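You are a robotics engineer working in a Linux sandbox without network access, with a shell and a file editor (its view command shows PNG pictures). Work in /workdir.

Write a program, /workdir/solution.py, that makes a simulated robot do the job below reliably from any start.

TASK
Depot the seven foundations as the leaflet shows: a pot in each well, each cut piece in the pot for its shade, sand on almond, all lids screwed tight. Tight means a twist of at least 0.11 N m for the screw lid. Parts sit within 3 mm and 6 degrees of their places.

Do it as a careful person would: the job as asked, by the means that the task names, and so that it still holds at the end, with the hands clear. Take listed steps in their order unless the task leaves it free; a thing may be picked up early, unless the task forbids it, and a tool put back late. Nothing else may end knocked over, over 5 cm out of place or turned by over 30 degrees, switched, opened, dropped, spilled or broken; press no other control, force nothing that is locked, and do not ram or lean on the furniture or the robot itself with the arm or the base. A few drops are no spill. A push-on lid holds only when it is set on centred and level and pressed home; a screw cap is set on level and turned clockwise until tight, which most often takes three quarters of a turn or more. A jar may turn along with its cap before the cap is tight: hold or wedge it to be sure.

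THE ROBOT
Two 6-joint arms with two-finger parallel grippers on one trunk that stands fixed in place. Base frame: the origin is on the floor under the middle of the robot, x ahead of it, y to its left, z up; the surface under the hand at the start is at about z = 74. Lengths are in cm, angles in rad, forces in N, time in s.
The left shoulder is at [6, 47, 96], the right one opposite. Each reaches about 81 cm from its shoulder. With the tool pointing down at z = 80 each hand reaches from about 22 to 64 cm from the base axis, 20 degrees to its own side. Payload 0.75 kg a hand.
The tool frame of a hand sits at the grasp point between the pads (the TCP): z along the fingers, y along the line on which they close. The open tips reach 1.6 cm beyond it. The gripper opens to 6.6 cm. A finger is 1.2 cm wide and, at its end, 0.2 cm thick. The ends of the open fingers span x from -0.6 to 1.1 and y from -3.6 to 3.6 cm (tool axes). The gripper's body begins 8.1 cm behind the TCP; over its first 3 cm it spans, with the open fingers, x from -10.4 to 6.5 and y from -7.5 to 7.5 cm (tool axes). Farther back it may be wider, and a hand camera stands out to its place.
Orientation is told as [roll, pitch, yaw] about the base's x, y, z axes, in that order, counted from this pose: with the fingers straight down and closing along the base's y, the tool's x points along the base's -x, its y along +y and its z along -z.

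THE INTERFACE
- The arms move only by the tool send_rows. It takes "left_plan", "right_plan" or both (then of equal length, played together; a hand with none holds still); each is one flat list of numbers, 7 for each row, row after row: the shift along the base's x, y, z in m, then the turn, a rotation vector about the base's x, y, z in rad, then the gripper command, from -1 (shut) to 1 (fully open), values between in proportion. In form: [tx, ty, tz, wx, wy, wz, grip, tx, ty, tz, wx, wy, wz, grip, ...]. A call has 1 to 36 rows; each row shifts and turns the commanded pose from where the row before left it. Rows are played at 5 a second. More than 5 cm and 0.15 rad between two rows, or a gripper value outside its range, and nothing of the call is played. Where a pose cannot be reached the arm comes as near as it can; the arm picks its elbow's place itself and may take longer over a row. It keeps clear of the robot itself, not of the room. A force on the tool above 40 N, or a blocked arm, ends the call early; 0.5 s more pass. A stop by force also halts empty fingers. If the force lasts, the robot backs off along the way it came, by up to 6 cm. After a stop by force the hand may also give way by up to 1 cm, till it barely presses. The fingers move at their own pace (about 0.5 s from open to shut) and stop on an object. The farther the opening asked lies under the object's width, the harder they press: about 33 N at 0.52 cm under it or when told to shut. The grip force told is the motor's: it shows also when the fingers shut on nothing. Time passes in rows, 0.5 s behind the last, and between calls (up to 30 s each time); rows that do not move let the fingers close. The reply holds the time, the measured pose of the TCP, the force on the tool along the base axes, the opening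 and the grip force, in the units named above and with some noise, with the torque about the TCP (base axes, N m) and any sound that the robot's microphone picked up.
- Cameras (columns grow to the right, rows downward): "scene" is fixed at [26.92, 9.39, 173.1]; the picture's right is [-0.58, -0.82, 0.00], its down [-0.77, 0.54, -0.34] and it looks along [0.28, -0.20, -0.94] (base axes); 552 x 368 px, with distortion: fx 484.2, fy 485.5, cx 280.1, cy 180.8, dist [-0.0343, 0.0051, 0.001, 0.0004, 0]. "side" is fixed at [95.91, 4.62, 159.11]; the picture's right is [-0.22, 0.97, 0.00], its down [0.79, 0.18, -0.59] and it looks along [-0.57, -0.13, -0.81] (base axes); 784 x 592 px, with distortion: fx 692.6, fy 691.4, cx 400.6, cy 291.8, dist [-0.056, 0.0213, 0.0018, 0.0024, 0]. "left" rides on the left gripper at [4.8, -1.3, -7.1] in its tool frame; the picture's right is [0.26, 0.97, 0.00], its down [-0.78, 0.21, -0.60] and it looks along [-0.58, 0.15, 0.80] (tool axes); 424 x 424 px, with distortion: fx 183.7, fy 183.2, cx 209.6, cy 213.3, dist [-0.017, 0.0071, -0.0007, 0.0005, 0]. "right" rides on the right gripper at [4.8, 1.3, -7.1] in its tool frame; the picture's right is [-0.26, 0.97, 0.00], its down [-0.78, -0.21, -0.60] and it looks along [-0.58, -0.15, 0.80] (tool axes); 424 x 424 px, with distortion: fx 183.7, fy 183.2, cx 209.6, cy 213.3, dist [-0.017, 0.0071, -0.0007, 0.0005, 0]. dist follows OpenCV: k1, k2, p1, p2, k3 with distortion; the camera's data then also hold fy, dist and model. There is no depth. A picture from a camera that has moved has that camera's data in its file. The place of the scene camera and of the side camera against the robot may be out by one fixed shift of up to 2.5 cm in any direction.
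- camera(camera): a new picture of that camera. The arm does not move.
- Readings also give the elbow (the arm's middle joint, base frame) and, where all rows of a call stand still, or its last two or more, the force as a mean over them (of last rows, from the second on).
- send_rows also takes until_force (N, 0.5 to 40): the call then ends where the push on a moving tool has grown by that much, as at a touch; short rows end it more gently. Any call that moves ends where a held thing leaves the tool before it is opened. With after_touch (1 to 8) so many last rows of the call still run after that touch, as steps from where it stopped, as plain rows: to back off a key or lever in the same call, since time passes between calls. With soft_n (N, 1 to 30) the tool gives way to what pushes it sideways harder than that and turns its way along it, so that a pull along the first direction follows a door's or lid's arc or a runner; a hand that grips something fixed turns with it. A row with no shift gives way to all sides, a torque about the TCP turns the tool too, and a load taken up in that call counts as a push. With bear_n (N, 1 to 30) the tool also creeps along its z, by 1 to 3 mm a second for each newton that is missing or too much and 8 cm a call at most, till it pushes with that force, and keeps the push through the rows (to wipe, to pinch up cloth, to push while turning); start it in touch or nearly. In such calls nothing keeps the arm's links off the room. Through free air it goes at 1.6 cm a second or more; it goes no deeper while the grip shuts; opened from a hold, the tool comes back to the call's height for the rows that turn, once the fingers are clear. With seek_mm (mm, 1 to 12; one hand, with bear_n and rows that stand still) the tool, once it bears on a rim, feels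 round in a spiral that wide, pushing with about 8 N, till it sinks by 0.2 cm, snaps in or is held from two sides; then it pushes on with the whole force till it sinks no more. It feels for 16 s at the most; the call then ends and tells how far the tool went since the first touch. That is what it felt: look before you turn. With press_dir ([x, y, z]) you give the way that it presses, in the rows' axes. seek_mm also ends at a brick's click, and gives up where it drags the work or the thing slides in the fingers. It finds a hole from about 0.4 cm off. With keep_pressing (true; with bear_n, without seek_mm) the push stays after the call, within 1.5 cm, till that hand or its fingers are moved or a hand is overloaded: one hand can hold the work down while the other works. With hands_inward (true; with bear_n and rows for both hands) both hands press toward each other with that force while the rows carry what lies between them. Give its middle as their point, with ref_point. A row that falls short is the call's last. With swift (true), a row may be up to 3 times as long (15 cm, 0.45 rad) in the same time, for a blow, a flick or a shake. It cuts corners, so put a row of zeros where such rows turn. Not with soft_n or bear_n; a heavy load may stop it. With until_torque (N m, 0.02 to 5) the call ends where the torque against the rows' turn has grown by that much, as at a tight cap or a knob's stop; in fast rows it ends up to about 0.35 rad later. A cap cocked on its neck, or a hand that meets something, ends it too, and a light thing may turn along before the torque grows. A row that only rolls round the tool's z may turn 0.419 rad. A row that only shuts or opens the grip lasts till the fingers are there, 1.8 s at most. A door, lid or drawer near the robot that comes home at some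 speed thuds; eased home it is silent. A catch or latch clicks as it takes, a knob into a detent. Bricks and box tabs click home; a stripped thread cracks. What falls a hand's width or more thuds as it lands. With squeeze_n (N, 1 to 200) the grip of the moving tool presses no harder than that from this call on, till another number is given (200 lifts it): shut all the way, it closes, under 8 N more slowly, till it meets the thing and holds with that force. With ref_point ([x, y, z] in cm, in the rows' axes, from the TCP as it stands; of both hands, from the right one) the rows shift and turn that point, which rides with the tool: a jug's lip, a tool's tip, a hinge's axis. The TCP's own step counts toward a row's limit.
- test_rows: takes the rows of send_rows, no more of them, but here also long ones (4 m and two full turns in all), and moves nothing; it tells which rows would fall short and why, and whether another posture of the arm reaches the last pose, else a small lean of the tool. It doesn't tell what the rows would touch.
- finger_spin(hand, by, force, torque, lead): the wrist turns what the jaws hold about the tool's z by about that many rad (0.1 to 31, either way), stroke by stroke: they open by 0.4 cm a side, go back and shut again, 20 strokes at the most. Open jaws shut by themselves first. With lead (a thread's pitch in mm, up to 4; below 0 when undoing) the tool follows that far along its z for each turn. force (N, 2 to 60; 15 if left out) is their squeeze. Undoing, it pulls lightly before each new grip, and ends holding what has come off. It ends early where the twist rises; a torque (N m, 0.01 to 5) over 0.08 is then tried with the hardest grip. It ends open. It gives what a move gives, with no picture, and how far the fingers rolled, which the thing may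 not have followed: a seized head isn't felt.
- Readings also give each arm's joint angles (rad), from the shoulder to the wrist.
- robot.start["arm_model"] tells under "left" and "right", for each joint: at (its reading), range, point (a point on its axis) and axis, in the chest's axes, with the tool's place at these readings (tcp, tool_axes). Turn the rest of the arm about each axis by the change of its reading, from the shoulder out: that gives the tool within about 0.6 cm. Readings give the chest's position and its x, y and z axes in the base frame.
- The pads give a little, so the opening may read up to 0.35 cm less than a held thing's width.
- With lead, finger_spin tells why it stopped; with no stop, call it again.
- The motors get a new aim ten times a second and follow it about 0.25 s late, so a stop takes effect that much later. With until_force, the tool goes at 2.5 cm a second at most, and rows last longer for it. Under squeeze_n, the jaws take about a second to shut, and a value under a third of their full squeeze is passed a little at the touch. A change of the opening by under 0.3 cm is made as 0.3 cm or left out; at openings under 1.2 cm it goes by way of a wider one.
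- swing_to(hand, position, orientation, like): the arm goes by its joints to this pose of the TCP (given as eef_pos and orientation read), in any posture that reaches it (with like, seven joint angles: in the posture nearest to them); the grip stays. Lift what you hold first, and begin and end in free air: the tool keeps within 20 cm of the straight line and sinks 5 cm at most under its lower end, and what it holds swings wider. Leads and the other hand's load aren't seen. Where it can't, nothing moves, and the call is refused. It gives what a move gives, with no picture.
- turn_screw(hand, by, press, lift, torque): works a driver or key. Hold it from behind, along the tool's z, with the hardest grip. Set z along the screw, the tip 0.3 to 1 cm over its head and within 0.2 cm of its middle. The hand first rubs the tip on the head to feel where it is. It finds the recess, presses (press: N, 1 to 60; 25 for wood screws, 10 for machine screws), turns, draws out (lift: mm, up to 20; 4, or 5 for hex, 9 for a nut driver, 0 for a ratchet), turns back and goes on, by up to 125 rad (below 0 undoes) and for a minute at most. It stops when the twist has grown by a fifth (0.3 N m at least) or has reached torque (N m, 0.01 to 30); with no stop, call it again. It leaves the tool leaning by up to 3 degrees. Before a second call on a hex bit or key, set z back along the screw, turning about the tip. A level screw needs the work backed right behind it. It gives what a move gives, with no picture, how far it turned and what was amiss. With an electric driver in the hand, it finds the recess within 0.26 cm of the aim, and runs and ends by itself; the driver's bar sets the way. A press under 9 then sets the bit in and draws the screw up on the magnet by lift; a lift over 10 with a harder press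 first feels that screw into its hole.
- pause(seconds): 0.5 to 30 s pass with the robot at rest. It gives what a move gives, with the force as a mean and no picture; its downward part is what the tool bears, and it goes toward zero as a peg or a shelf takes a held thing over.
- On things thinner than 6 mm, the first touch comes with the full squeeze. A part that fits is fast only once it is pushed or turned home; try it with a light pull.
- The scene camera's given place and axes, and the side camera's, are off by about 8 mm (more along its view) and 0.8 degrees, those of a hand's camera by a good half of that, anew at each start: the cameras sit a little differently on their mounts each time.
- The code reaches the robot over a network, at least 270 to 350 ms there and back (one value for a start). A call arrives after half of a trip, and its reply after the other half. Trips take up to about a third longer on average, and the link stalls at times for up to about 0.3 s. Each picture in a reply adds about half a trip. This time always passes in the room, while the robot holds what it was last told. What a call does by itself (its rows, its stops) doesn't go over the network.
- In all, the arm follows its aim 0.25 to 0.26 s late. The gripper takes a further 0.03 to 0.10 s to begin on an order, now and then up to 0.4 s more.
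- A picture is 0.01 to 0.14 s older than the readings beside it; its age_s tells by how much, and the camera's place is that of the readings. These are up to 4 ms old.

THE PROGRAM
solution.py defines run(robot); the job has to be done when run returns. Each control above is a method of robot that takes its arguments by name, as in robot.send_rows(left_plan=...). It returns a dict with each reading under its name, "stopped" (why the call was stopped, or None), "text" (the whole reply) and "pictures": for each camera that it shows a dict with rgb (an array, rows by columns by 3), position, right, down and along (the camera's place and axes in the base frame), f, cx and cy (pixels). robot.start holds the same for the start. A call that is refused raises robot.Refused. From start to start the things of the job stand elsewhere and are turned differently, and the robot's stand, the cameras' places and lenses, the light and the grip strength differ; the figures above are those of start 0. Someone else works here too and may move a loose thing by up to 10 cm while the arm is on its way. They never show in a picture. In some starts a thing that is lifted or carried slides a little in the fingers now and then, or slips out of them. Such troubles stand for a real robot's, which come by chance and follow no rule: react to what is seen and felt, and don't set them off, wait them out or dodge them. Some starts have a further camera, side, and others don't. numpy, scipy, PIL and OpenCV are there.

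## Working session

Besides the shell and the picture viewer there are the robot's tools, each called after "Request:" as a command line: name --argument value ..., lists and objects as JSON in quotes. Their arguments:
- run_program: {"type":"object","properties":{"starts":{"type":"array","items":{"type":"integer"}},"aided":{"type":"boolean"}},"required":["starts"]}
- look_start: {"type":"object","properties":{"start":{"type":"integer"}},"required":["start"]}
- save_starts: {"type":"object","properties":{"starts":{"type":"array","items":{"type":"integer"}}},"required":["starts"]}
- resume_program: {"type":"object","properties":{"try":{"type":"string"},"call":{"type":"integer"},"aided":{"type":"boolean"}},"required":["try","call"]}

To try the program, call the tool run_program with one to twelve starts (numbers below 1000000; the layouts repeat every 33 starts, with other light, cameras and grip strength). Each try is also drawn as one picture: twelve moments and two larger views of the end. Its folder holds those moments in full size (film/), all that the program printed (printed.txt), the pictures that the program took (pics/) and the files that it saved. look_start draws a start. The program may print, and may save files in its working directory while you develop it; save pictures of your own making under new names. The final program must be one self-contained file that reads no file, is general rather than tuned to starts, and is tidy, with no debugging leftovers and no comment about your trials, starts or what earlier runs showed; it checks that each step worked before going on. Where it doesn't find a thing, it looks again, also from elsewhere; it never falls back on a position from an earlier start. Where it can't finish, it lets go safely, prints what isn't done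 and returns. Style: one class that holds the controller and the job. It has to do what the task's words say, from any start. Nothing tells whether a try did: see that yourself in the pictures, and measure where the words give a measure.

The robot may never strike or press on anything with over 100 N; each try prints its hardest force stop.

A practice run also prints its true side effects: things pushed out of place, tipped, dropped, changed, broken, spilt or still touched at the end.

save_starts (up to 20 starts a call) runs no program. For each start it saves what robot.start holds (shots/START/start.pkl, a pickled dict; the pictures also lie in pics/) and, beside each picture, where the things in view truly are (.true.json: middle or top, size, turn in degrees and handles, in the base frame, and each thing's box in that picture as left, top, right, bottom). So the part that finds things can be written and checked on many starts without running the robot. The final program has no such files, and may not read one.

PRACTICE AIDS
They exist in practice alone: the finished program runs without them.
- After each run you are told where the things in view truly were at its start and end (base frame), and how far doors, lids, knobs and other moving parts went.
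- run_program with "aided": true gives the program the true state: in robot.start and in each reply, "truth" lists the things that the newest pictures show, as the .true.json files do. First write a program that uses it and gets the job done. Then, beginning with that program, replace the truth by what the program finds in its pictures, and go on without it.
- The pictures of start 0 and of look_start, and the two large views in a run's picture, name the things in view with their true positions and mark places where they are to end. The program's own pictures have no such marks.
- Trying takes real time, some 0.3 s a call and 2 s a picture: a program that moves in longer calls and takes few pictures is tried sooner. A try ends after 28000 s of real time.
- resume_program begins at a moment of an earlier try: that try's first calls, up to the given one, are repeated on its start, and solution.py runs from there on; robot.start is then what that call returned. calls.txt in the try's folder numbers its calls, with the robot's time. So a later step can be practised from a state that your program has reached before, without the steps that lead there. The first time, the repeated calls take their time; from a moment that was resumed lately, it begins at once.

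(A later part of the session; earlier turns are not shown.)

```bash
cd /workdir && wc -l src/*.py && cat src/a_geo.py
```

```text
  399 src/a_geo.py
  235 src/b_obj.py
  297 src/c_ctl.py
  408 src/d_job.py
   42 src/z_rec.py
 1381 total
"""Depot seven foundations: pots into the palette's wells, pieces into the pots, lids screwed on.

Lengths are in cm and angles in rad.  A pose is a 4 x 4 matrix; a twist is a shift followed by a
rotation vector.  The work frame is the palette's: its origin lies under the middle of the row of
wells, y runs along the row and z is the height above the floor.
"""
import itertools
from types import SimpleNamespace as Record

import cv2
import numpy as np
from numpy.linalg import inv, norm
from scipy.spatial.transform import Rotation

X, Y, Z = np.eye(3)
DOWN = np.diag([-1.0, 1.0, -1.0])

# The work place.
TABLE_Z, MAT_Z, PALETTE_Z, RACK_Z, STICK_Z = 74.0, 74.8, 76.0, 76.95, 81.03
WORK_AREA = (-23.0, 30.0, -50.0, 50.0)
MAT = (-15.18, 12.85, -28.0, 28.0)
PALETTE = (-4.62, 2.64, -18.62, 18.62)
RACK = (7.47, 11.8, -17.19, 17.19)
SWATCH = (-3.27, -2.29, 1.785)
WELL_Y = 6.3 * (2.5 - np.arange(6))
WELL_HALF, WELL_DEPTH = 1.865, 0.8
STICK_X, STICK_Y, STICK_RADIUS, SOCKET_RADIUS = 9.6, 5.0 * (3 - np.arange(7)), 0.975, 1.31
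SHADES = ("cocoa", "chestnut", "amber", "toffee", "honey", "almond", "sand")

# The arms.  Joints: azimuth, shoulder, elbow, forearm roll, wrist pitch, spin.
UPPER_ARM, FOREARM, HAND = np.array([5.955, 0.0, 30.0]), 30.0, 19.97
REACH = 59.0
JOINT_LOW = np.array([-2.6, -1.6, 0.3, -2.9, 0.25, -2.95])
JOINT_HIGH = np.array([2.6, 1.15, 2.9, 2.9, 2.1, 2.95])
FRICTION_BAND = np.array([2.8, 13.0, 6.0, 2.5, 3.0, 3.0]) * 1e-3
SAG, SAG_DOUBT = np.array([0, 0.3, 0.4, 0.5, 0, 0]) * 1e-3, np.array([0.01, 0.15, 0.2, 1.0, 1.0, 0.01]) * 1e-3
AIM_DOUBT = np.array([0.4, 0.4, 0.6, 0.012, 0.012, 0.008])
LOCAL_ERROR = np.array([0.05, 0.05, 0.05, 0.003, 0.003, 0.003])
OPEN = 6.6
TIP = np.array([0.31, 0.0, 1.66])
MOUNT = {"left": (4.8, -1.27, -7.05, -0.544, -0.418, 1.264), "right": (4.8, 1.27, -7.05, -0.448, -0.583, 1.759)}


# ---------------------------------------------------------------- poses and kinematics

def turn(vector):
    return cv2.Rodrigues(np.asarray(vector, float))[0]


def pose(position=(0, 0, 0), rotation=np.eye(3)):
    result = np.eye(4)
    result[:3, :3], result[:3, 3] = rotation, position
    return result


def carry(frame, points):
    return np.asarray(points, float) @ frame[:3, :3].T + frame[:3, 3]


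def nudge(frame, twist, pivot=None):
    """The pose turned about the pivot (its own origin by default) and shifted."""
    pivot = frame[:3, 3] if pivot is None else pivot
    rotation = turn(twist[3:])
    return pose(pivot + rotation @ (frame[:3, 3] - pivot) + twist[:3], rotation @ frame[:3, :3])


def shifted(frame, shift):
    return pose(frame[:3, 3] + shift, frame[:3, :3])


def twist_between(start, end):
    return np.r_[end[:3, 3] - start[:3, 3], Rotation.from_matrix(end[:3, :3] @ start[:3, :3].T).as_rotvec()]


def pointing(yaw, lean):
    """Tool axes with the fingers down, then leaning forward, then turned about the vertical."""
    return turn(yaw * Z) @ turn(-lean * Y) @ DOWN


def spread(shift, angle):
    """Covariance of a twist from its standard deviations."""
    return np.diag(np.r_[np.broadcast_to(shift, 3), np.broadcast_to(angle, 3)] ** 2.0)


def above_block(points, area, top):
    """Distance of points from a block that stands on the table."""
    gaps = np.c_[np.maximum(area[0] - points[:, 0], points[:, 0] - area[1]),
                 np.maximum(area[2] - points[:, 1], points[:, 1] - area[3]), points[:, 2] - top]
    return norm(np.maximum(gaps, 0), axis=1) + np.minimum(gaps.max(1), 0)


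def above_post(points, centre, radius, top):
    gaps = np.c_[norm(points[:, :2] - centre[:2], axis=1) - radius, points[:, 2] - top]
    return norm(np.maximum(gaps, 0), axis=1) + np.minimum(gaps.max(1), 0)


def forward(q):
    """Pose of the tool in the shoulder's frame."""
    axes = turn(q[0] * Z) @ turn(q[1] * Y)
    elbow = axes @ UPPER_ARM
    axes = axes @ turn(q[2] * Y)
    wrist = elbow + FOREARM * axes[:, 2]
    axes = axes @ turn(q[3] * Z) @ turn(q[4] * Y) @ turn(q[5] * Z)
    return pose(wrist + HAND * axes[:, 2], axes)


def wrist_of(tool):
    return tool[:3, 3] - HAND * tool[:3, 2]


def arm_angles(wrist):
    """The first three joints, elbow up, for a place of the wrist."""
    upper, crank = norm(UPPER_ARM), np.arctan2(UPPER_ARM[0], UPPER_ARM[2])
    span = np.clip(norm(wrist), 1.0, upper + FOREARM - 1e-6)
    lift = np.arccos((upper ** 2 + span ** 2 - FOREARM ** 2) / (2 * upper * span))
    bend = np.arccos((span ** 2 - upper ** 2 - FOREARM ** 2) / (2 * upper * FOREARM))
    slope = np.arctan2(norm(wrist[:2]), wrist[2])
    return np.array([np.arctan2(wrist[1], wrist[0]), slope - lift - crank, bend + crank])


def backward(tool):
    """Joints for a pose of the tool in the shoulder's frame."""
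    q = arm_angles(wrist_of(tool))
    rest = (turn(q[0] * Z) @ turn((q[1] + q[2]) * Y)).T @ tool[:3, :3]
    return np.r_[q, np.arctan2(rest[1, 2], rest[0, 2]), np.arccos(np.clip(rest[2, 2], -1, 1)),
                 np.arctan2(rest[2, 1], -rest[2, 0])]


def jacobian(function, q):
    base = function(q)
    return np.array([twist_between(base, function(q + step)) for step in 1e-5 * np.eye(len(q))]).T / 1e-5


# ---------------------------------------------------------------- pictures

def make_view(picture):
    axes = np.array([picture["right"], picture["down"], picture["along"]], float).T
    u, _, vt = np.linalg.svd(axes)
    rgb = np.asarray(picture["rgb"], np.float32)
    return Record(pose=pose(picture["position"], u @ vt), rgb=rgb, grey=rgb.mean(2),
                  focal=np.array([picture["f"], picture.get("fy", picture["f"])]),
                  centre=np.array([picture["cx"], picture["cy"]]), lens=np.array(picture.get("dist", np.zeros(5))),
                  hidden=np.zeros(rgb.shape[:2], np.uint8))


def altered(record, **changes):
    return Record(**{**vars(record), **changes})


def project(view, points):
    local = (points - view.pose[:3, 3]) @ view.pose[:3, :3]
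    depth = np.maximum(local[..., 2], 1e-3)
    x, y = local[..., 0] / depth, local[..., 1] / depth
    k1, k2, p1, p2 = view.lens[:4]
    r2 = np.minimum(x * x + y * y, 4.0)
    scale = 1 + r2 * (k1 + r2 * k2)
    pixels = np.stack([x * scale + 2 * p1 * x * y + p2 * (r2 + 2 * x * x),
                       y * scale + 2 * p2 * x * y + p1 * (r2 + 2 * y * y)], -1)
    return np.clip(pixels * view.focal + view.centre, -4000, 4000)


def sample(image, pixels, method=cv2.INTER_CUBIC):
    flat = pixels.reshape(-1, 2).astype(np.float32)
    padded = np.concatenate([flat, np.zeros((1024 - len(flat) % 1024, 2), np.float32)]).reshape(-1, 1024, 2)
    values = cv2.remap(image, padded, None, method, borderMode=cv2.BORDER_REPLICATE)
    return values.reshape((-1,) + image.shape[2:])[:len(flat)].reshape(pixels.shape[:-1] + image.shape[2:])


def in_sight(view, pixels, margin=3):
    size = np.array(view.hidden.shape[::-1])
    inside = ((pixels > margin) & (pixels < size - 1 - margin)).all(-1)
    return inside & (sample(view.hidden, pixels, cv2.INTER_NEAREST) == 0)


def hide(view, hulls, margin=3):
    """A copy of the view in which the given convex bodies are masked."""
    mask = np.zeros_like(view.hidden)
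    for points in hulls:
        if ((points - view.pose[:3, 3]) @ view.pose[:3, 2]).max() > 1:
            cv2.fillConvexPoly(mask, cv2.convexHull(project(view, points).round().astype(np.int32)), 1)
    return altered(view, hidden=view.hidden | cv2.dilate(mask, np.ones((2 * margin + 1,) * 2, np.uint8)))


def white_balance(views):
    """Gains that turn the palette's white into a neutral 200."""
    spots = np.array([(x, y, PALETTE_Z) for x in (-1, 0, 1) for y in (WELL_Y[1:] + WELL_Y[:-1]) / 2])
    colours = [sample(view.rgb, project(view, spots))[in_sight(view, project(view, spots))] for view in views]
    return np.float32(200 / np.median(np.concatenate(colours), 0))


def plane_grid(area, height, step):
    x, y = np.meshgrid(np.arange(area[0], area[1], step), np.arange(area[2], area[3], step), indexing="ij")
    return np.stack([x, y, np.full_like(x, height)], -1)


# ---------------------------------------------------------------- edge models
# An edge model has one row for each sample: its point, the edge's direction and the brighter side.

def line_edge(start, end, bright, count, trim=0.05):
    start, end = np.array(start, float), np.array(end, float)
    points = start + np.linspace(trim, 1 - trim, count)[:, None] * (end - start)
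    return np.c_[points, np.tile(np.r_[(end - start) / norm(end - start), bright], (count, 1))]


def rectangle_edges(area, height, inward, step, trim):
    x0, x1, y0, y1 = area
    corners = np.array([[x0, y0, height], [x1, y0, height], [x1, y1, height], [x0, y1, height]])
    edges = []
    for start, end in zip(corners, np.roll(corners, -1, 0)):
        length = norm(end - start)
        edges.append(line_edge(start, end, inward * np.cross(Z, end - start) / length,
                               max(2, int(length / step)), min(trim / length, 0.35)))
    return np.concatenate(edges)


def circle(radius, count):
    """An outline: points and outward normals."""
    angles = (np.arange(count) + 0.5) * 2 * np.pi / count
    normals = np.c_[np.cos(angles), np.sin(angles), np.zeros(count)]
    return radius * normals, normals


def rounded_rectangle(area, radius, step):
    """An outline: points and outward normals."""
    x0, x1, y0, y1 = np.add(area, (radius, -radius, radius, -radius))
    corners = np.array([[x1, y0, 0], [x1, y1, 0], [x0, y1, 0], [x0, y0, 0]])
    cores, angles = [], []
    for k, (start, end) in enumerate(zip(corners, np.roll(corners, -1, 0))):
        count = int(norm(end - start) / step) + 2
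        cores += [*np.linspace(start, end, count), end, end, end]
        angles += [90 * k] * count + [90 * k + 20, 90 * k + 45, 90 * k + 70]
    normals = np.c_[np.cos(np.radians(angles)), np.sin(np.radians(angles)), np.zeros(len(angles))]
    return np.array(cores) + radius * normals, normals


def silhouette(outline, low, high, eye, bright=-1):
    """Edges of a prism where its surface turns away from the eye; bright is -1 if the prism is the brighter."""
    points, normals = outline
    facing = ((eye - points) * normals).sum(1) > 0
    edges = [np.c_[points + height * Z, np.cross(Z, normals), bright * (normals + cap * Z)]
             [facing != (cap * (eye[2] - height) > 0)] for height, cap in ((low, -1), (high, 1))]
    for index in np.flatnonzero(facing != np.roll(facing, 1)):
        point, normal = (points[index] + points[index - 1]) / 2, normals[index] + normals[index - 1]
        edges.append(line_edge(point + low * Z, point + high * Z, bright * normal, 3, 0.25))
    return np.concatenate(edges)


def flanks(centre, radius, low, high, eye):
    """The two outlines of a dark upright cylinder."""
    away = (centre - eye) * (1, 1, 0)
    away, sine = away / (norm(away) + 1e-9), radius / max(norm(away), 1.01 * radius)
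    normals = [side * np.cross(Z, away) * np.sqrt(1 - sine ** 2) - away * sine for side in (1, -1)]
    return np.concatenate([line_edge(centre + radius * n + low * Z, centre + radius * n + high * Z, n, 6) for n in normals])


def resolved(edges, room, eye):
    """The edges that the eye can tell from a neighbouring edge which lies off them by room."""
    sight = edges[:, :3] - eye
    across = np.cross(sight, edges[:, 3:6])
    return edges[np.abs((across * room).sum(1)) > 0.02 * norm(across, axis=1) * norm(sight, axis=1)]


MAT_OUTLINE = rounded_rectangle(MAT, 1.5, 1.0)
RACK_OUTLINE = rounded_rectangle(RACK, 0.02, 0.7)
SOCKET_EDGES = np.concatenate([np.c_[points + (STICK_X, y, RACK_Z), np.cross(Z, normals), normals]
                               for y in STICK_Y for points, normals in [circle(SOCKET_RADIUS, 18)]])
BORDER_EDGES = rectangle_edges(PALETTE, PALETTE_Z, 1, 0.6, 1.9)
SWATCH_EDGES = np.concatenate([rectangle_edges((*SWATCH[:2], y - SWATCH[2], y + SWATCH[2]), PALETTE_Z, -1, 0.45, 0.3)
                               for y in WELL_Y])
WELL_EDGES = np.concatenate([rectangle_edges((-WELL_HALF, WELL_HALF, y - WELL_HALF, y + WELL_HALF), PALETTE_Z, -1, 0.5, 0.45)
                             for y in WELL_Y])
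PALETTE_EDGES = np.concatenate([BORDER_EDGES, SWATCH_EDGES, WELL_EDGES])


def rough_fixture_edges(eye):
    return np.concatenate([PALETTE_EDGES, silhouette(MAT_OUTLINE, TABLE_Z + 0.25, MAT_Z, eye, 1)])


def facing(edges, eye):
    """How squarely the bright side of each level edge is turned toward the eye."""
    sight = (eye - edges[:, :3]) * (1, 1, 0)
    return (sight * edges[:, 6:]).sum(1) / (norm(sight, axis=1) + 1e-9)


def clear_of_rack(edges, eye):
    """The edges that the rack does not hide."""
    slopes = (eye - edges[:, :3]) / (eye[2] - edges[:, 2:3])
    gaps = [above_block(edges[:, :3] + slopes * (height - edges[:, 2:3]), RACK, 99) for height in (RACK_Z - 1, RACK_Z)]
    return edges[np.min(gaps, 0) > 0.5]


def fixture_edges(eye):
    side_shows = facing(BORDER_EDGES, eye)[:, None] < 0
    rack = silhouette(RACK_OUTLINE, MAT_Z + 0.18, RACK_Z, eye)
    return np.concatenate([
        clear_of_rack(silhouette(MAT_OUTLINE, TABLE_Z + 0.25, MAT_Z, eye, 1), eye),
        resolved(BORDER_EDGES, np.where(side_shows, (PALETTE_Z - MAT_Z) * Z, 0.9 * BORDER_EDGES[:, 6:]), eye),
        resolved(SWATCH_EDGES, SWATCH_EDGES[:, 6:] * (0.55, 1.5, 0), eye),
        resolved(WELL_EDGES, WELL_EDGES[:, 6:] * np.where(WELL_EDGES[:, :1] < 0, (0.4, 0.9, 0), (0.75, 0.9, 0)), eye),
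        rack[rack[:, 0] < RACK[1] - 1.5], SOCKET_EDGES[facing(SOCKET_EDGES, eye) > 0.1],
        *(flanks(np.array([STICK_X, y, 0]), STICK_RADIUS, RACK_Z + 1.0, STICK_Z - 0.5, eye) for y in STICK_Y)])


def finger_edges(width):
    """Outlines of both fingers in the tool's frame."""
    edges = []
    for side in (1, -1):
        near, far, far_root, outer, outer_root = np.array(
            [[0.793, 0, 1.68], [-0.166, 0, 1.656], [-2.406, 0.615, -4.5], [0.793, 0.21, 1.68], [1.543, 1.771, -2]]
        ) * (1, side, 1) + side * width / 2 * Y
        edges += [line_edge(far, far_root, -side * Y, 24, 0.03), line_edge(outer, outer_root, Z, 24, 0.03),
                  line_edge(near, far, -side * Y, 8, 0.25)]
    return np.concatenate(edges)


def finger_hulls(width):
    hull = np.array([[0.8, 0, 1.68], [0.8, 0.21, 1.68], [-0.17, 0, 1.66], [-2.4, 0.6, -4.5], [-3, 0.8, -6.3],
                     [1.54, 1.77, -2], [2.2, 3.6, -2.6], [2.2, 7, -2.6], [1.8, 0.5, -4.5], [-1, 1, -7.5], [0, 7, -6]])
    return [(hull + width / 2 * Y) * (1, side, 1) for side in (1, -1)]


# ---------------------------------------------------------------- fitting models to pictures

def edge_pixels(view, frame, edges):
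    """Visible samples of an edge model: points, pixels and normals toward the brighter side."""
    points = carry(frame, edges[:, :3])
    pixels = project(view, points)
    along = project(view, carry(frame, edges[:, :3] + 0.01 * edges[:, 3:6])) - pixels
    bright = project(view, carry(frame, edges[:, :3] + 0.01 * edges[:, 6:9])) - pixels
    normals = np.c_[-along[:, 1], along[:, 0]] / (norm(along, axis=1, keepdims=True) + 1e-12)
    normals *= np.where((normals * bright).sum(1) < 0, -1, 1)[:, None]
    seen = in_sight(view, pixels) & ((points - view.pose[:3, 3]) @ view.pose[:3, 2] > 1)
    return points[seen], pixels[seen], normals[seen], seen


def find_steps(image, pixels, normals, reach, least):
    """Offsets along the normals to the nearest strong rise in brightness or change of colour, and whether there is one."""
    offsets = np.arange(-reach - 1.5, reach + 1.51, 0.5)
    across = np.c_[-normals[:, 1], normals[:, 0]]
    profile = sum(sample(image, (pixels + k * across)[:, None] + offsets[:, None] * normals[:, None])
                  for k in (-1, 0, 1)) / 3
    slope, offsets = (profile[:, 4:] - profile[:, :-4]) / 2, offsets[2:-2]
    slope = norm(slope, axis=2) / np.sqrt(3) if slope.ndim == 3 else slope
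    best = np.argmax((slope * np.exp(-0.5 * (offsets / (1.5 * reach)) ** 2))[:, 1:-1], 1) + 1
    before, peak, after = (slope[np.arange(len(best)), best + k] for k in (-1, 0, 1))
    found = (peak >= before) & (peak >= after) & (peak > least)
    return np.where(found, offsets[best] + 0.25 * (before - after) / np.minimum(before - 2 * peak + after, -1e-6), 0), found


def pixel_gradients(view, points, pixels, normals, pivot):
    """How far each sample moves along its normal for a twist of the body about the pivot."""
    by_shift = np.stack([((project(view, points + 1e-3 * axis) - pixels) * normals).sum(1) for axis in np.eye(3)], 1) / 1e-3
    return np.c_[by_shift, np.cross(points - pivot, by_shift)]


def fit_edges(views, shape, frame, covariance, reaches, pivot=None, least=3.0, noise=0.5):
    """Refine the pose of a body whose edge model is shape(eye), from a guess of the given covariance."""
    pivot = frame[:3, 3] if pivot is None else pivot
    prior, twist = inv(covariance), np.zeros(6)
    for reach in reaches:
        current, parts = nudge(frame, twist, pivot), []
        for view in views:
            edges = shape(carry(inv(current), view.pose[:3, 3]))
            points, pixels, normals, _ = edge_pixels(view, current, edges)
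            parts.append((pixel_gradients(view, points, pixels, normals, pivot + twist[:3]),
                          *find_steps(view.grey, pixels, normals, reach, least)))
        gradients, offsets, found = (np.concatenate(column) for column in zip(*parts))
        step = np.zeros(6)
        for _ in range(4):
            weights = found / (1 + ((offsets - gradients @ step) / (0.3 * reach)) ** 2) ** 2 / noise ** 2
            information = gradients.T @ (gradients * weights[:, None])
            step = np.linalg.solve(information + prior, gradients.T @ (weights * offsets) - prior @ twist)
        twist = twist + step
    matched = int((found & (np.abs(offsets - gradients @ step) < 1)).sum())
    return Record(pose=nudge(frame, twist, pivot), twist=twist, information=information, matched=matched,
                  share=matched / max(len(found), 1), evidence=(information + prior) @ twist)


def search_fixture(view, centre, span, yaws, tilts):
    """Find the fixture in a picture whose camera pose is only roughly known.  Returns the best fit."""
    step, eye = 0.3, view.pose[:3, 3]
    half = np.array([6.0, 20.0])
    template = np.zeros((*np.ceil(2 * half / step).astype(int), 2), np.float32)
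    np.add.at(template, tuple(((PALETTE_EDGES[:, :2] + half) / step).round().astype(int).T), PALETTE_EDGES[:, 6:8])
    grid = plane_grid((-half[0] - span, half[0] + span, -half[1] - span, half[1] + span), PALETTE_Z, step)
    guesses = []
    for yaw, roll, pitch in itertools.product(yaws, tilts, tilts):
        frame = nudge(pose((*centre[:2], 0), turn(yaw * Z)), np.array([0, 0, 0, roll, pitch, 0]), eye)
        pixels = project(view, carry(frame, grid))
        flat = cv2.GaussianBlur(np.log(sample(view.grey, pixels, cv2.INTER_LINEAR) + 20), (0, 0), 1.0)
        slopes = np.dstack(np.gradient(flat))
        slopes *= (in_sight(view, pixels) / (norm(slopes, axis=2) + 0.02))[..., None]
        scores = cv2.matchTemplate(slopes.astype(np.float32), template, cv2.TM_CCORR)
        cell = np.unravel_index(scores.argmax(), scores.shape)
        guesses.append((scores.max(), frame @ pose((*(np.array(cell) * step - span), 0))))
    guesses.sort(key=lambda guess: -guess[0])
    fits = [fit_edges([view], rough_fixture_edges, frame, spread(2.0, 0.08), (8, 6, 4, 3, 2, 2, 1.5),
                      carry(frame, PALETTE_Z * Z)) for _, frame in guesses[:4]]
    return max(fits, key=lambda fit: fit.matched)
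```

```bash
cd /workdir && cat src/b_obj.py
```

```text
# ---------------------------------------------------------------- the loose things
# Each thing's frame lies in the middle of its underside, with z along its axis.

POT_HALF, POT_SHOULDER, POT_HEIGHT, POT_FLOOR = 1.8, 1.7, 2.44, 0.52
NECK_OUTER, NECK_INNER = 1.55, 1.29
LID_RADIUS, LID_HEIGHT, LID_PITCH = 1.85, 1.1, 0.32
LID_START, LID_END = 0.33, 0.67  # how far the lid reaches over the neck when set on and when tight
TIGHT = 0.11  # N m
PIECE_RADIUS, PIECE_HEIGHT = 0.9, 0.97
POT_BODY = rounded_rectangle((-1.815, 1.815, -1.815, 1.815), 0.42, 0.3)
POT_NECK = circle(NECK_OUTER, 44)
POT_BORE = circle(NECK_INNER, 40)[0], -circle(NECK_INNER, 40)[1]
LID_RIM, PIECE_RIM = circle(LID_RADIUS - 0.05, 64), circle(PIECE_RADIUS - 0.02, 40)


def neck_edges(eye):
    return np.concatenate([silhouette(POT_NECK, 1.87, POT_HEIGHT, eye), silhouette(POT_BORE, 1.78, POT_HEIGHT, eye)])


def pot_edges(eye):
    return np.concatenate([silhouette(POT_BODY, 0.09, POT_SHOULDER, eye), neck_edges(eye)])


def lid_edges(eye):
    return silhouette(LID_RIM, 0.09, LID_HEIGHT, eye, 1)


def piece_edges(eye):
    return silhouette(PIECE_RIM, 0.02, PIECE_HEIGHT - 0.02, eye)


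def face_edges(eye):
    """The rim of a piece's upper face."""
    points, normals = PIECE_RIM
    return np.c_[points + (PIECE_HEIGHT - 0.02) * Z, np.cross(Z, normals), -normals]


def blueness(rgb):
    return rgb @ np.float32([-1.3, 0, 2.0])


def lightness(rgb):
    return rgb @ np.float32([0.2, 0.3, 0.5])


def warmth(rgb):
    return 150 * (rgb[..., 0] - rgb[..., 2]) / (rgb.mean(-1) + 25)


# A kind of thing: how it looks (rings are radius, softness and weight of its round edges from above)
# and how it is gripped (turns are the hand's possible yaws about it).
ANY_TURN = np.radians(np.arange(-180, 180, 15))
POT = Record(name="pot", outline=POT_BODY[0], height=POT_HEIGHT, width=2 * POT_HALF,
             edges=pot_edges, contrast=blueness, least=1.0, clear=0.68, yaws=np.radians(np.arange(0, 90, 7.5)),
             rings=((1.6, 0.15, -0.5), (2.0, 0.25, -0.3), (1.15, 0.15, 0.4)),
             turns=np.radians([0, 90, 180, 270]), grip_height=1.27, grip_offset=TIP[0], squeeze=12)
LID = Record(name="lid", outline=LID_RIM[0], height=LID_HEIGHT, width=2 * LID_RADIUS,
             edges=lid_edges, contrast=lightness, least=1.5, clear=1.0, yaws=[0.0], rings=((1.82, 0.15, 1.0),),
             turns=ANY_TURN, grip_height=0.6, grip_offset=0.05, squeeze=12)
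PIECE = Record(name="piece", outline=PIECE_RIM[0], height=PIECE_HEIGHT, width=2 * PIECE_RADIUS,
               edges=piece_edges, contrast=warmth, least=2.5, clear=0.7, yaws=[0.0], rings=((0.9, 0.15, -1.0),),
               turns=ANY_TURN, grip_height=0.6, grip_offset=TIP[0], squeeze=3)


def hull_of(kind, frame):
    return carry(frame, np.r_[kind.outline, kind.outline + kind.height * Z])


def middle_of(kind, frame):
    return carry(frame, kind.height / 2 * Z)


def tilt_of(frame):
    return np.arccos(np.clip(frame[2, 2], -1, 1))


def yaw_of(frame):
    return np.arctan2(frame[1, 0] - frame[0, 1], frame[0, 0] + frame[1, 1])


def tinted(view, kind):
    return altered(view, grey=kind.contrast(view.rgb).astype(np.float32))


def coloured(view):
    return altered(view, grey=view.rgb)


def beyond_mat(position):
    """Signed distance from the mat's edge and the direction away from the mat."""
    low, high = np.array([MAT[0], MAT[2]]) + 1.5, np.array([MAT[1], MAT[3]]) - 1.5
    away = position[:2] - np.clip(position[:2], low, high)
    return norm(away) - 1.5, np.r_[away / (norm(away) + 1e-9), 0]


def resting(kind, position, yaw, support):
    """Pose of a thing that stands on the "mat", on the "table" or aslant on the mat's "edge"."""
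    axes = turn(yaw * Z)
    if support != "edge":
        return pose((*position[:2], MAT_Z if support == "mat" else TABLE_Z), axes)
    distance, outward = beyond_mat(position)
    extent = (kind.outline @ axes.T @ outward).max()
    slope = np.arctan2(MAT_Z - TABLE_Z, max(distance, -0.5) + 0.96 * extent + 1e-9)
    return pose((*position[:2], TABLE_Z + extent * np.sin(slope)), turn(slope * np.cross(Z, outward)) @ axes)


def supports(position, doubt):
    distance = beyond_mat(position)[0]
    return [name for name, low, high in (("mat", -99, 0.1), ("table", 1.7, 999), ("edge", -0.5, 2.4))
            if low - doubt < distance < high + doubt]


def slope_field(view, kind, blur):
    """Gradients of the picture, with all clear edges counting alike."""
    slopes = np.dstack(np.gradient(cv2.GaussianBlur(view.grey, (0, 0), blur))[::-1])
    return (slopes * ((view.hidden == 0) / (norm(slopes, axis=2) + kind.least))[..., None]).astype(np.float32)


def agreement(views, kind, frames, shifts=np.zeros((1, 3))):
    """How well the thing's edges agree with the views, from -1 to 1, for each pose moved by each shift."""
    scores, counts = np.zeros((len(frames), len(shifts))), np.full((len(frames), 1), 5.0)
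    for view in views:
        field = slope_field(view, kind, 1.0)
        for score, count, frame in zip(scores, counts, frames):
            _, pixels, normals, _ = edge_pixels(view, frame, kind.edges(carry(inv(frame), view.pose[:3, 3]))[::2])
            moves = project(view, middle_of(kind, frame) + shifts) - project(view, middle_of(kind, frame))
            score += (sample(field, pixels + moves[:, None], cv2.INTER_LINEAR) * normals).sum((1, 2))
            count += len(pixels)
    return scores / counts


def scan(views, kind, frames, shifts):
    """Of the given poses, each moved by each of the shifts, the one that agrees best with the views."""
    scores = agreement(views, kind, frames, shifts)
    which, where = np.unravel_index(scores.argmax(), scores.shape)
    return shifted(frames[which], shifts[where])


def square_of_shifts(span, first=X, second=Y, step=0.12):
    steps = np.arange(-span, span + step / 2, step)
    return (steps[:, None, None] * first + steps[:, None] * second).reshape(-1, 3)


def measure(views, kind, position, span):
    """Fit a thing that stands within span of the position.  Returns the best fit."""
    views, fits = [tinted(view, kind) for view in views], []
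    for support in supports(position, span):
        frame = scan(views, kind, [resting(kind, position, yaw, support) for yaw in kind.yaws], square_of_shifts(span))
        for reaches in ((3, 2), (2, 1.5)):
            middle = middle_of(kind, frame)
            guess = resting(kind, frame[:3, 3], yaw_of(frame), support)
            guess = shifted(guess, (middle - middle_of(kind, guess)) * (1, 1, 0))
            lean = 0.03 if support == "edge" else 0.004
            fit = fit_edges(views, kind.edges, guess, spread((0.3, 0.3, 0.06), (lean, lean, 0.1)), reaches,
                            middle_of(kind, guess), kind.least)
            frame = fit.pose
        if support in supports(frame[:3, 3], 0.15):
            fits.append(altered(fit, score=fit.share + agreement(views, kind, [frame])[0, 0] - 0.03 * (support == "edge")))
    return max(fits, key=lambda fit: fit.score, default=Record(pose=pose(position), score=0.0))


def view_weight(view, points):
    """How much a view counts at these points: the nearer and steeper it is, the more."""
    sight = points - view.pose[:3, 3]
    seen = in_sight(view, project(view, points)) & (sight @ view.pose[:3, 2] > 1)
    return seen * sight[..., 2] ** 4 / norm(sight, axis=-1) ** 6


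def ring_votes(views, kind, grid, step):
    """For each point of a level grid, how clearly the thing's round edges lie about it."""
    slopes, weights = 0, 1e-15
    for view in views:
        tone = sample(kind.contrast(view.rgb).astype(np.float32), project(view, grid), cv2.INTER_LINEAR)
        slope, weight = np.dstack(np.gradient(cv2.GaussianBlur(tone, (0, 0), 1.0))), view_weight(view, grid)
        slopes = slopes + slope * (weight / (norm(slope, axis=2) + 0.7 * kind.least))[..., None]
        weights = weights + weight
    offsets = np.dstack(np.mgrid[-18:19, -18:19]) * step
    distance = norm(offsets, axis=2) + 1e-9
    profile = sum(gain * np.exp(-0.5 * ((distance - radius) / soft) ** 2) / (radius * soft) for radius, soft, gain in kind.rings)
    kernels = offsets * (profile / distance)[..., None] * step ** 2 / (2 * np.pi) ** 1.5
    return sum(cv2.filter2D(slopes[..., axis] / weights, -1, kernels[..., axis]) for axis in (0, 1))


def detect(views, kind, step=0.15):
    """Fits of all that looks like this kind of thing on the table and the mat, the clearest first."""
    grids = [plane_grid(WORK_AREA, support + 0.9 * kind.height, step) for support in (TABLE_Z, MAT_Z)]
    votes = np.max([ring_votes(views, kind, grid, step) for grid in grids], 0)
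    spots = plane_grid(WORK_AREA, TABLE_Z, step).reshape(-1, 3)
    gaps = np.min([above_block(spots, PALETTE, 99), above_block(spots, RACK, 99), from_leaflet(spots) + 3], 0)
    votes *= gaps.reshape(votes.shape) > 0.4 * kind.width
    peaks = (votes == cv2.dilate(votes, np.ones((27, 27)))) & (votes > 0.2)
    fits = []
    for vote, spot in sorted(zip(votes[peaks], grids[0][peaks]), key=lambda peak: -peak[0])[:14]:
        nearest = sorted(views, key=lambda view: -view_weight(view, spot[None])[0])[:3]
        fits.append(altered(measure(nearest, kind, spot, 0.7), vote=vote))
    return sorted((fit for fit in fits if fit.score + fit.vote > kind.clear + 0.35), key=lambda fit: -fit.score - fit.vote)


# ---------------------------------------------------------------- room for the hand

def grip_pose(kind, yaw, lean):
    """Pose of the tool in the frame of the thing that it grips."""
    return pose(kind.grip_height * Z, pointing(yaw, lean)) @ pose((-kind.grip_offset, 0, -TIP[2]))


def hand_points(width):
    """Points on the surface of the fingers and of the gripper's body, in the tool's frame."""
    depth, across, outward = (part.ravel() for part in np.meshgrid(
        [0, 0.4, 0.8, 1.3, 2, 3, 4, 5.5, 7, 8.5, 9.7], np.linspace(0, 1, 4), [0, 1]))
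    finger = np.c_[-0.17 - 0.364 * depth + across * (0.96 + 0.57 * depth),
                   width / 2 + 0.1 * depth + outward * (0.21 + 0.33 * depth), TIP[2] - depth]
    body = np.array(list(itertools.product(np.linspace(-10.4, 6.5, 7), np.linspace(-7.5, 7.5, 7), (-8.1, -13))))
    return np.r_[finger, finger * (1, -1, 1), body[(body[:, 0] > -6) | (np.abs(body[:, 1]) < 5.1)]]


def from_thing(points, kind, frame):
    local = carry(inv(frame), points)
    if kind is POT:
        return above_block(local, (-POT_HALF, POT_HALF, -POT_HALF, POT_HALF), kind.height)
    return above_post(local, np.zeros(2), kind.width / 2, kind.height)


def from_leaflet(points):
    """Distance from the room that the leaflet may take up behind the rack."""
    return np.maximum((17.5 + 0.25 * (points[:, 2] - TABLE_Z) - points[:, 0]), np.abs(points[:, 1] + 1) - 24)


class Lost(Exception):
    """A thing is not where it was thought to be."""

    def __init__(self, thing):
        super().__init__(thing.kind.name)
        self.thing = thing
```

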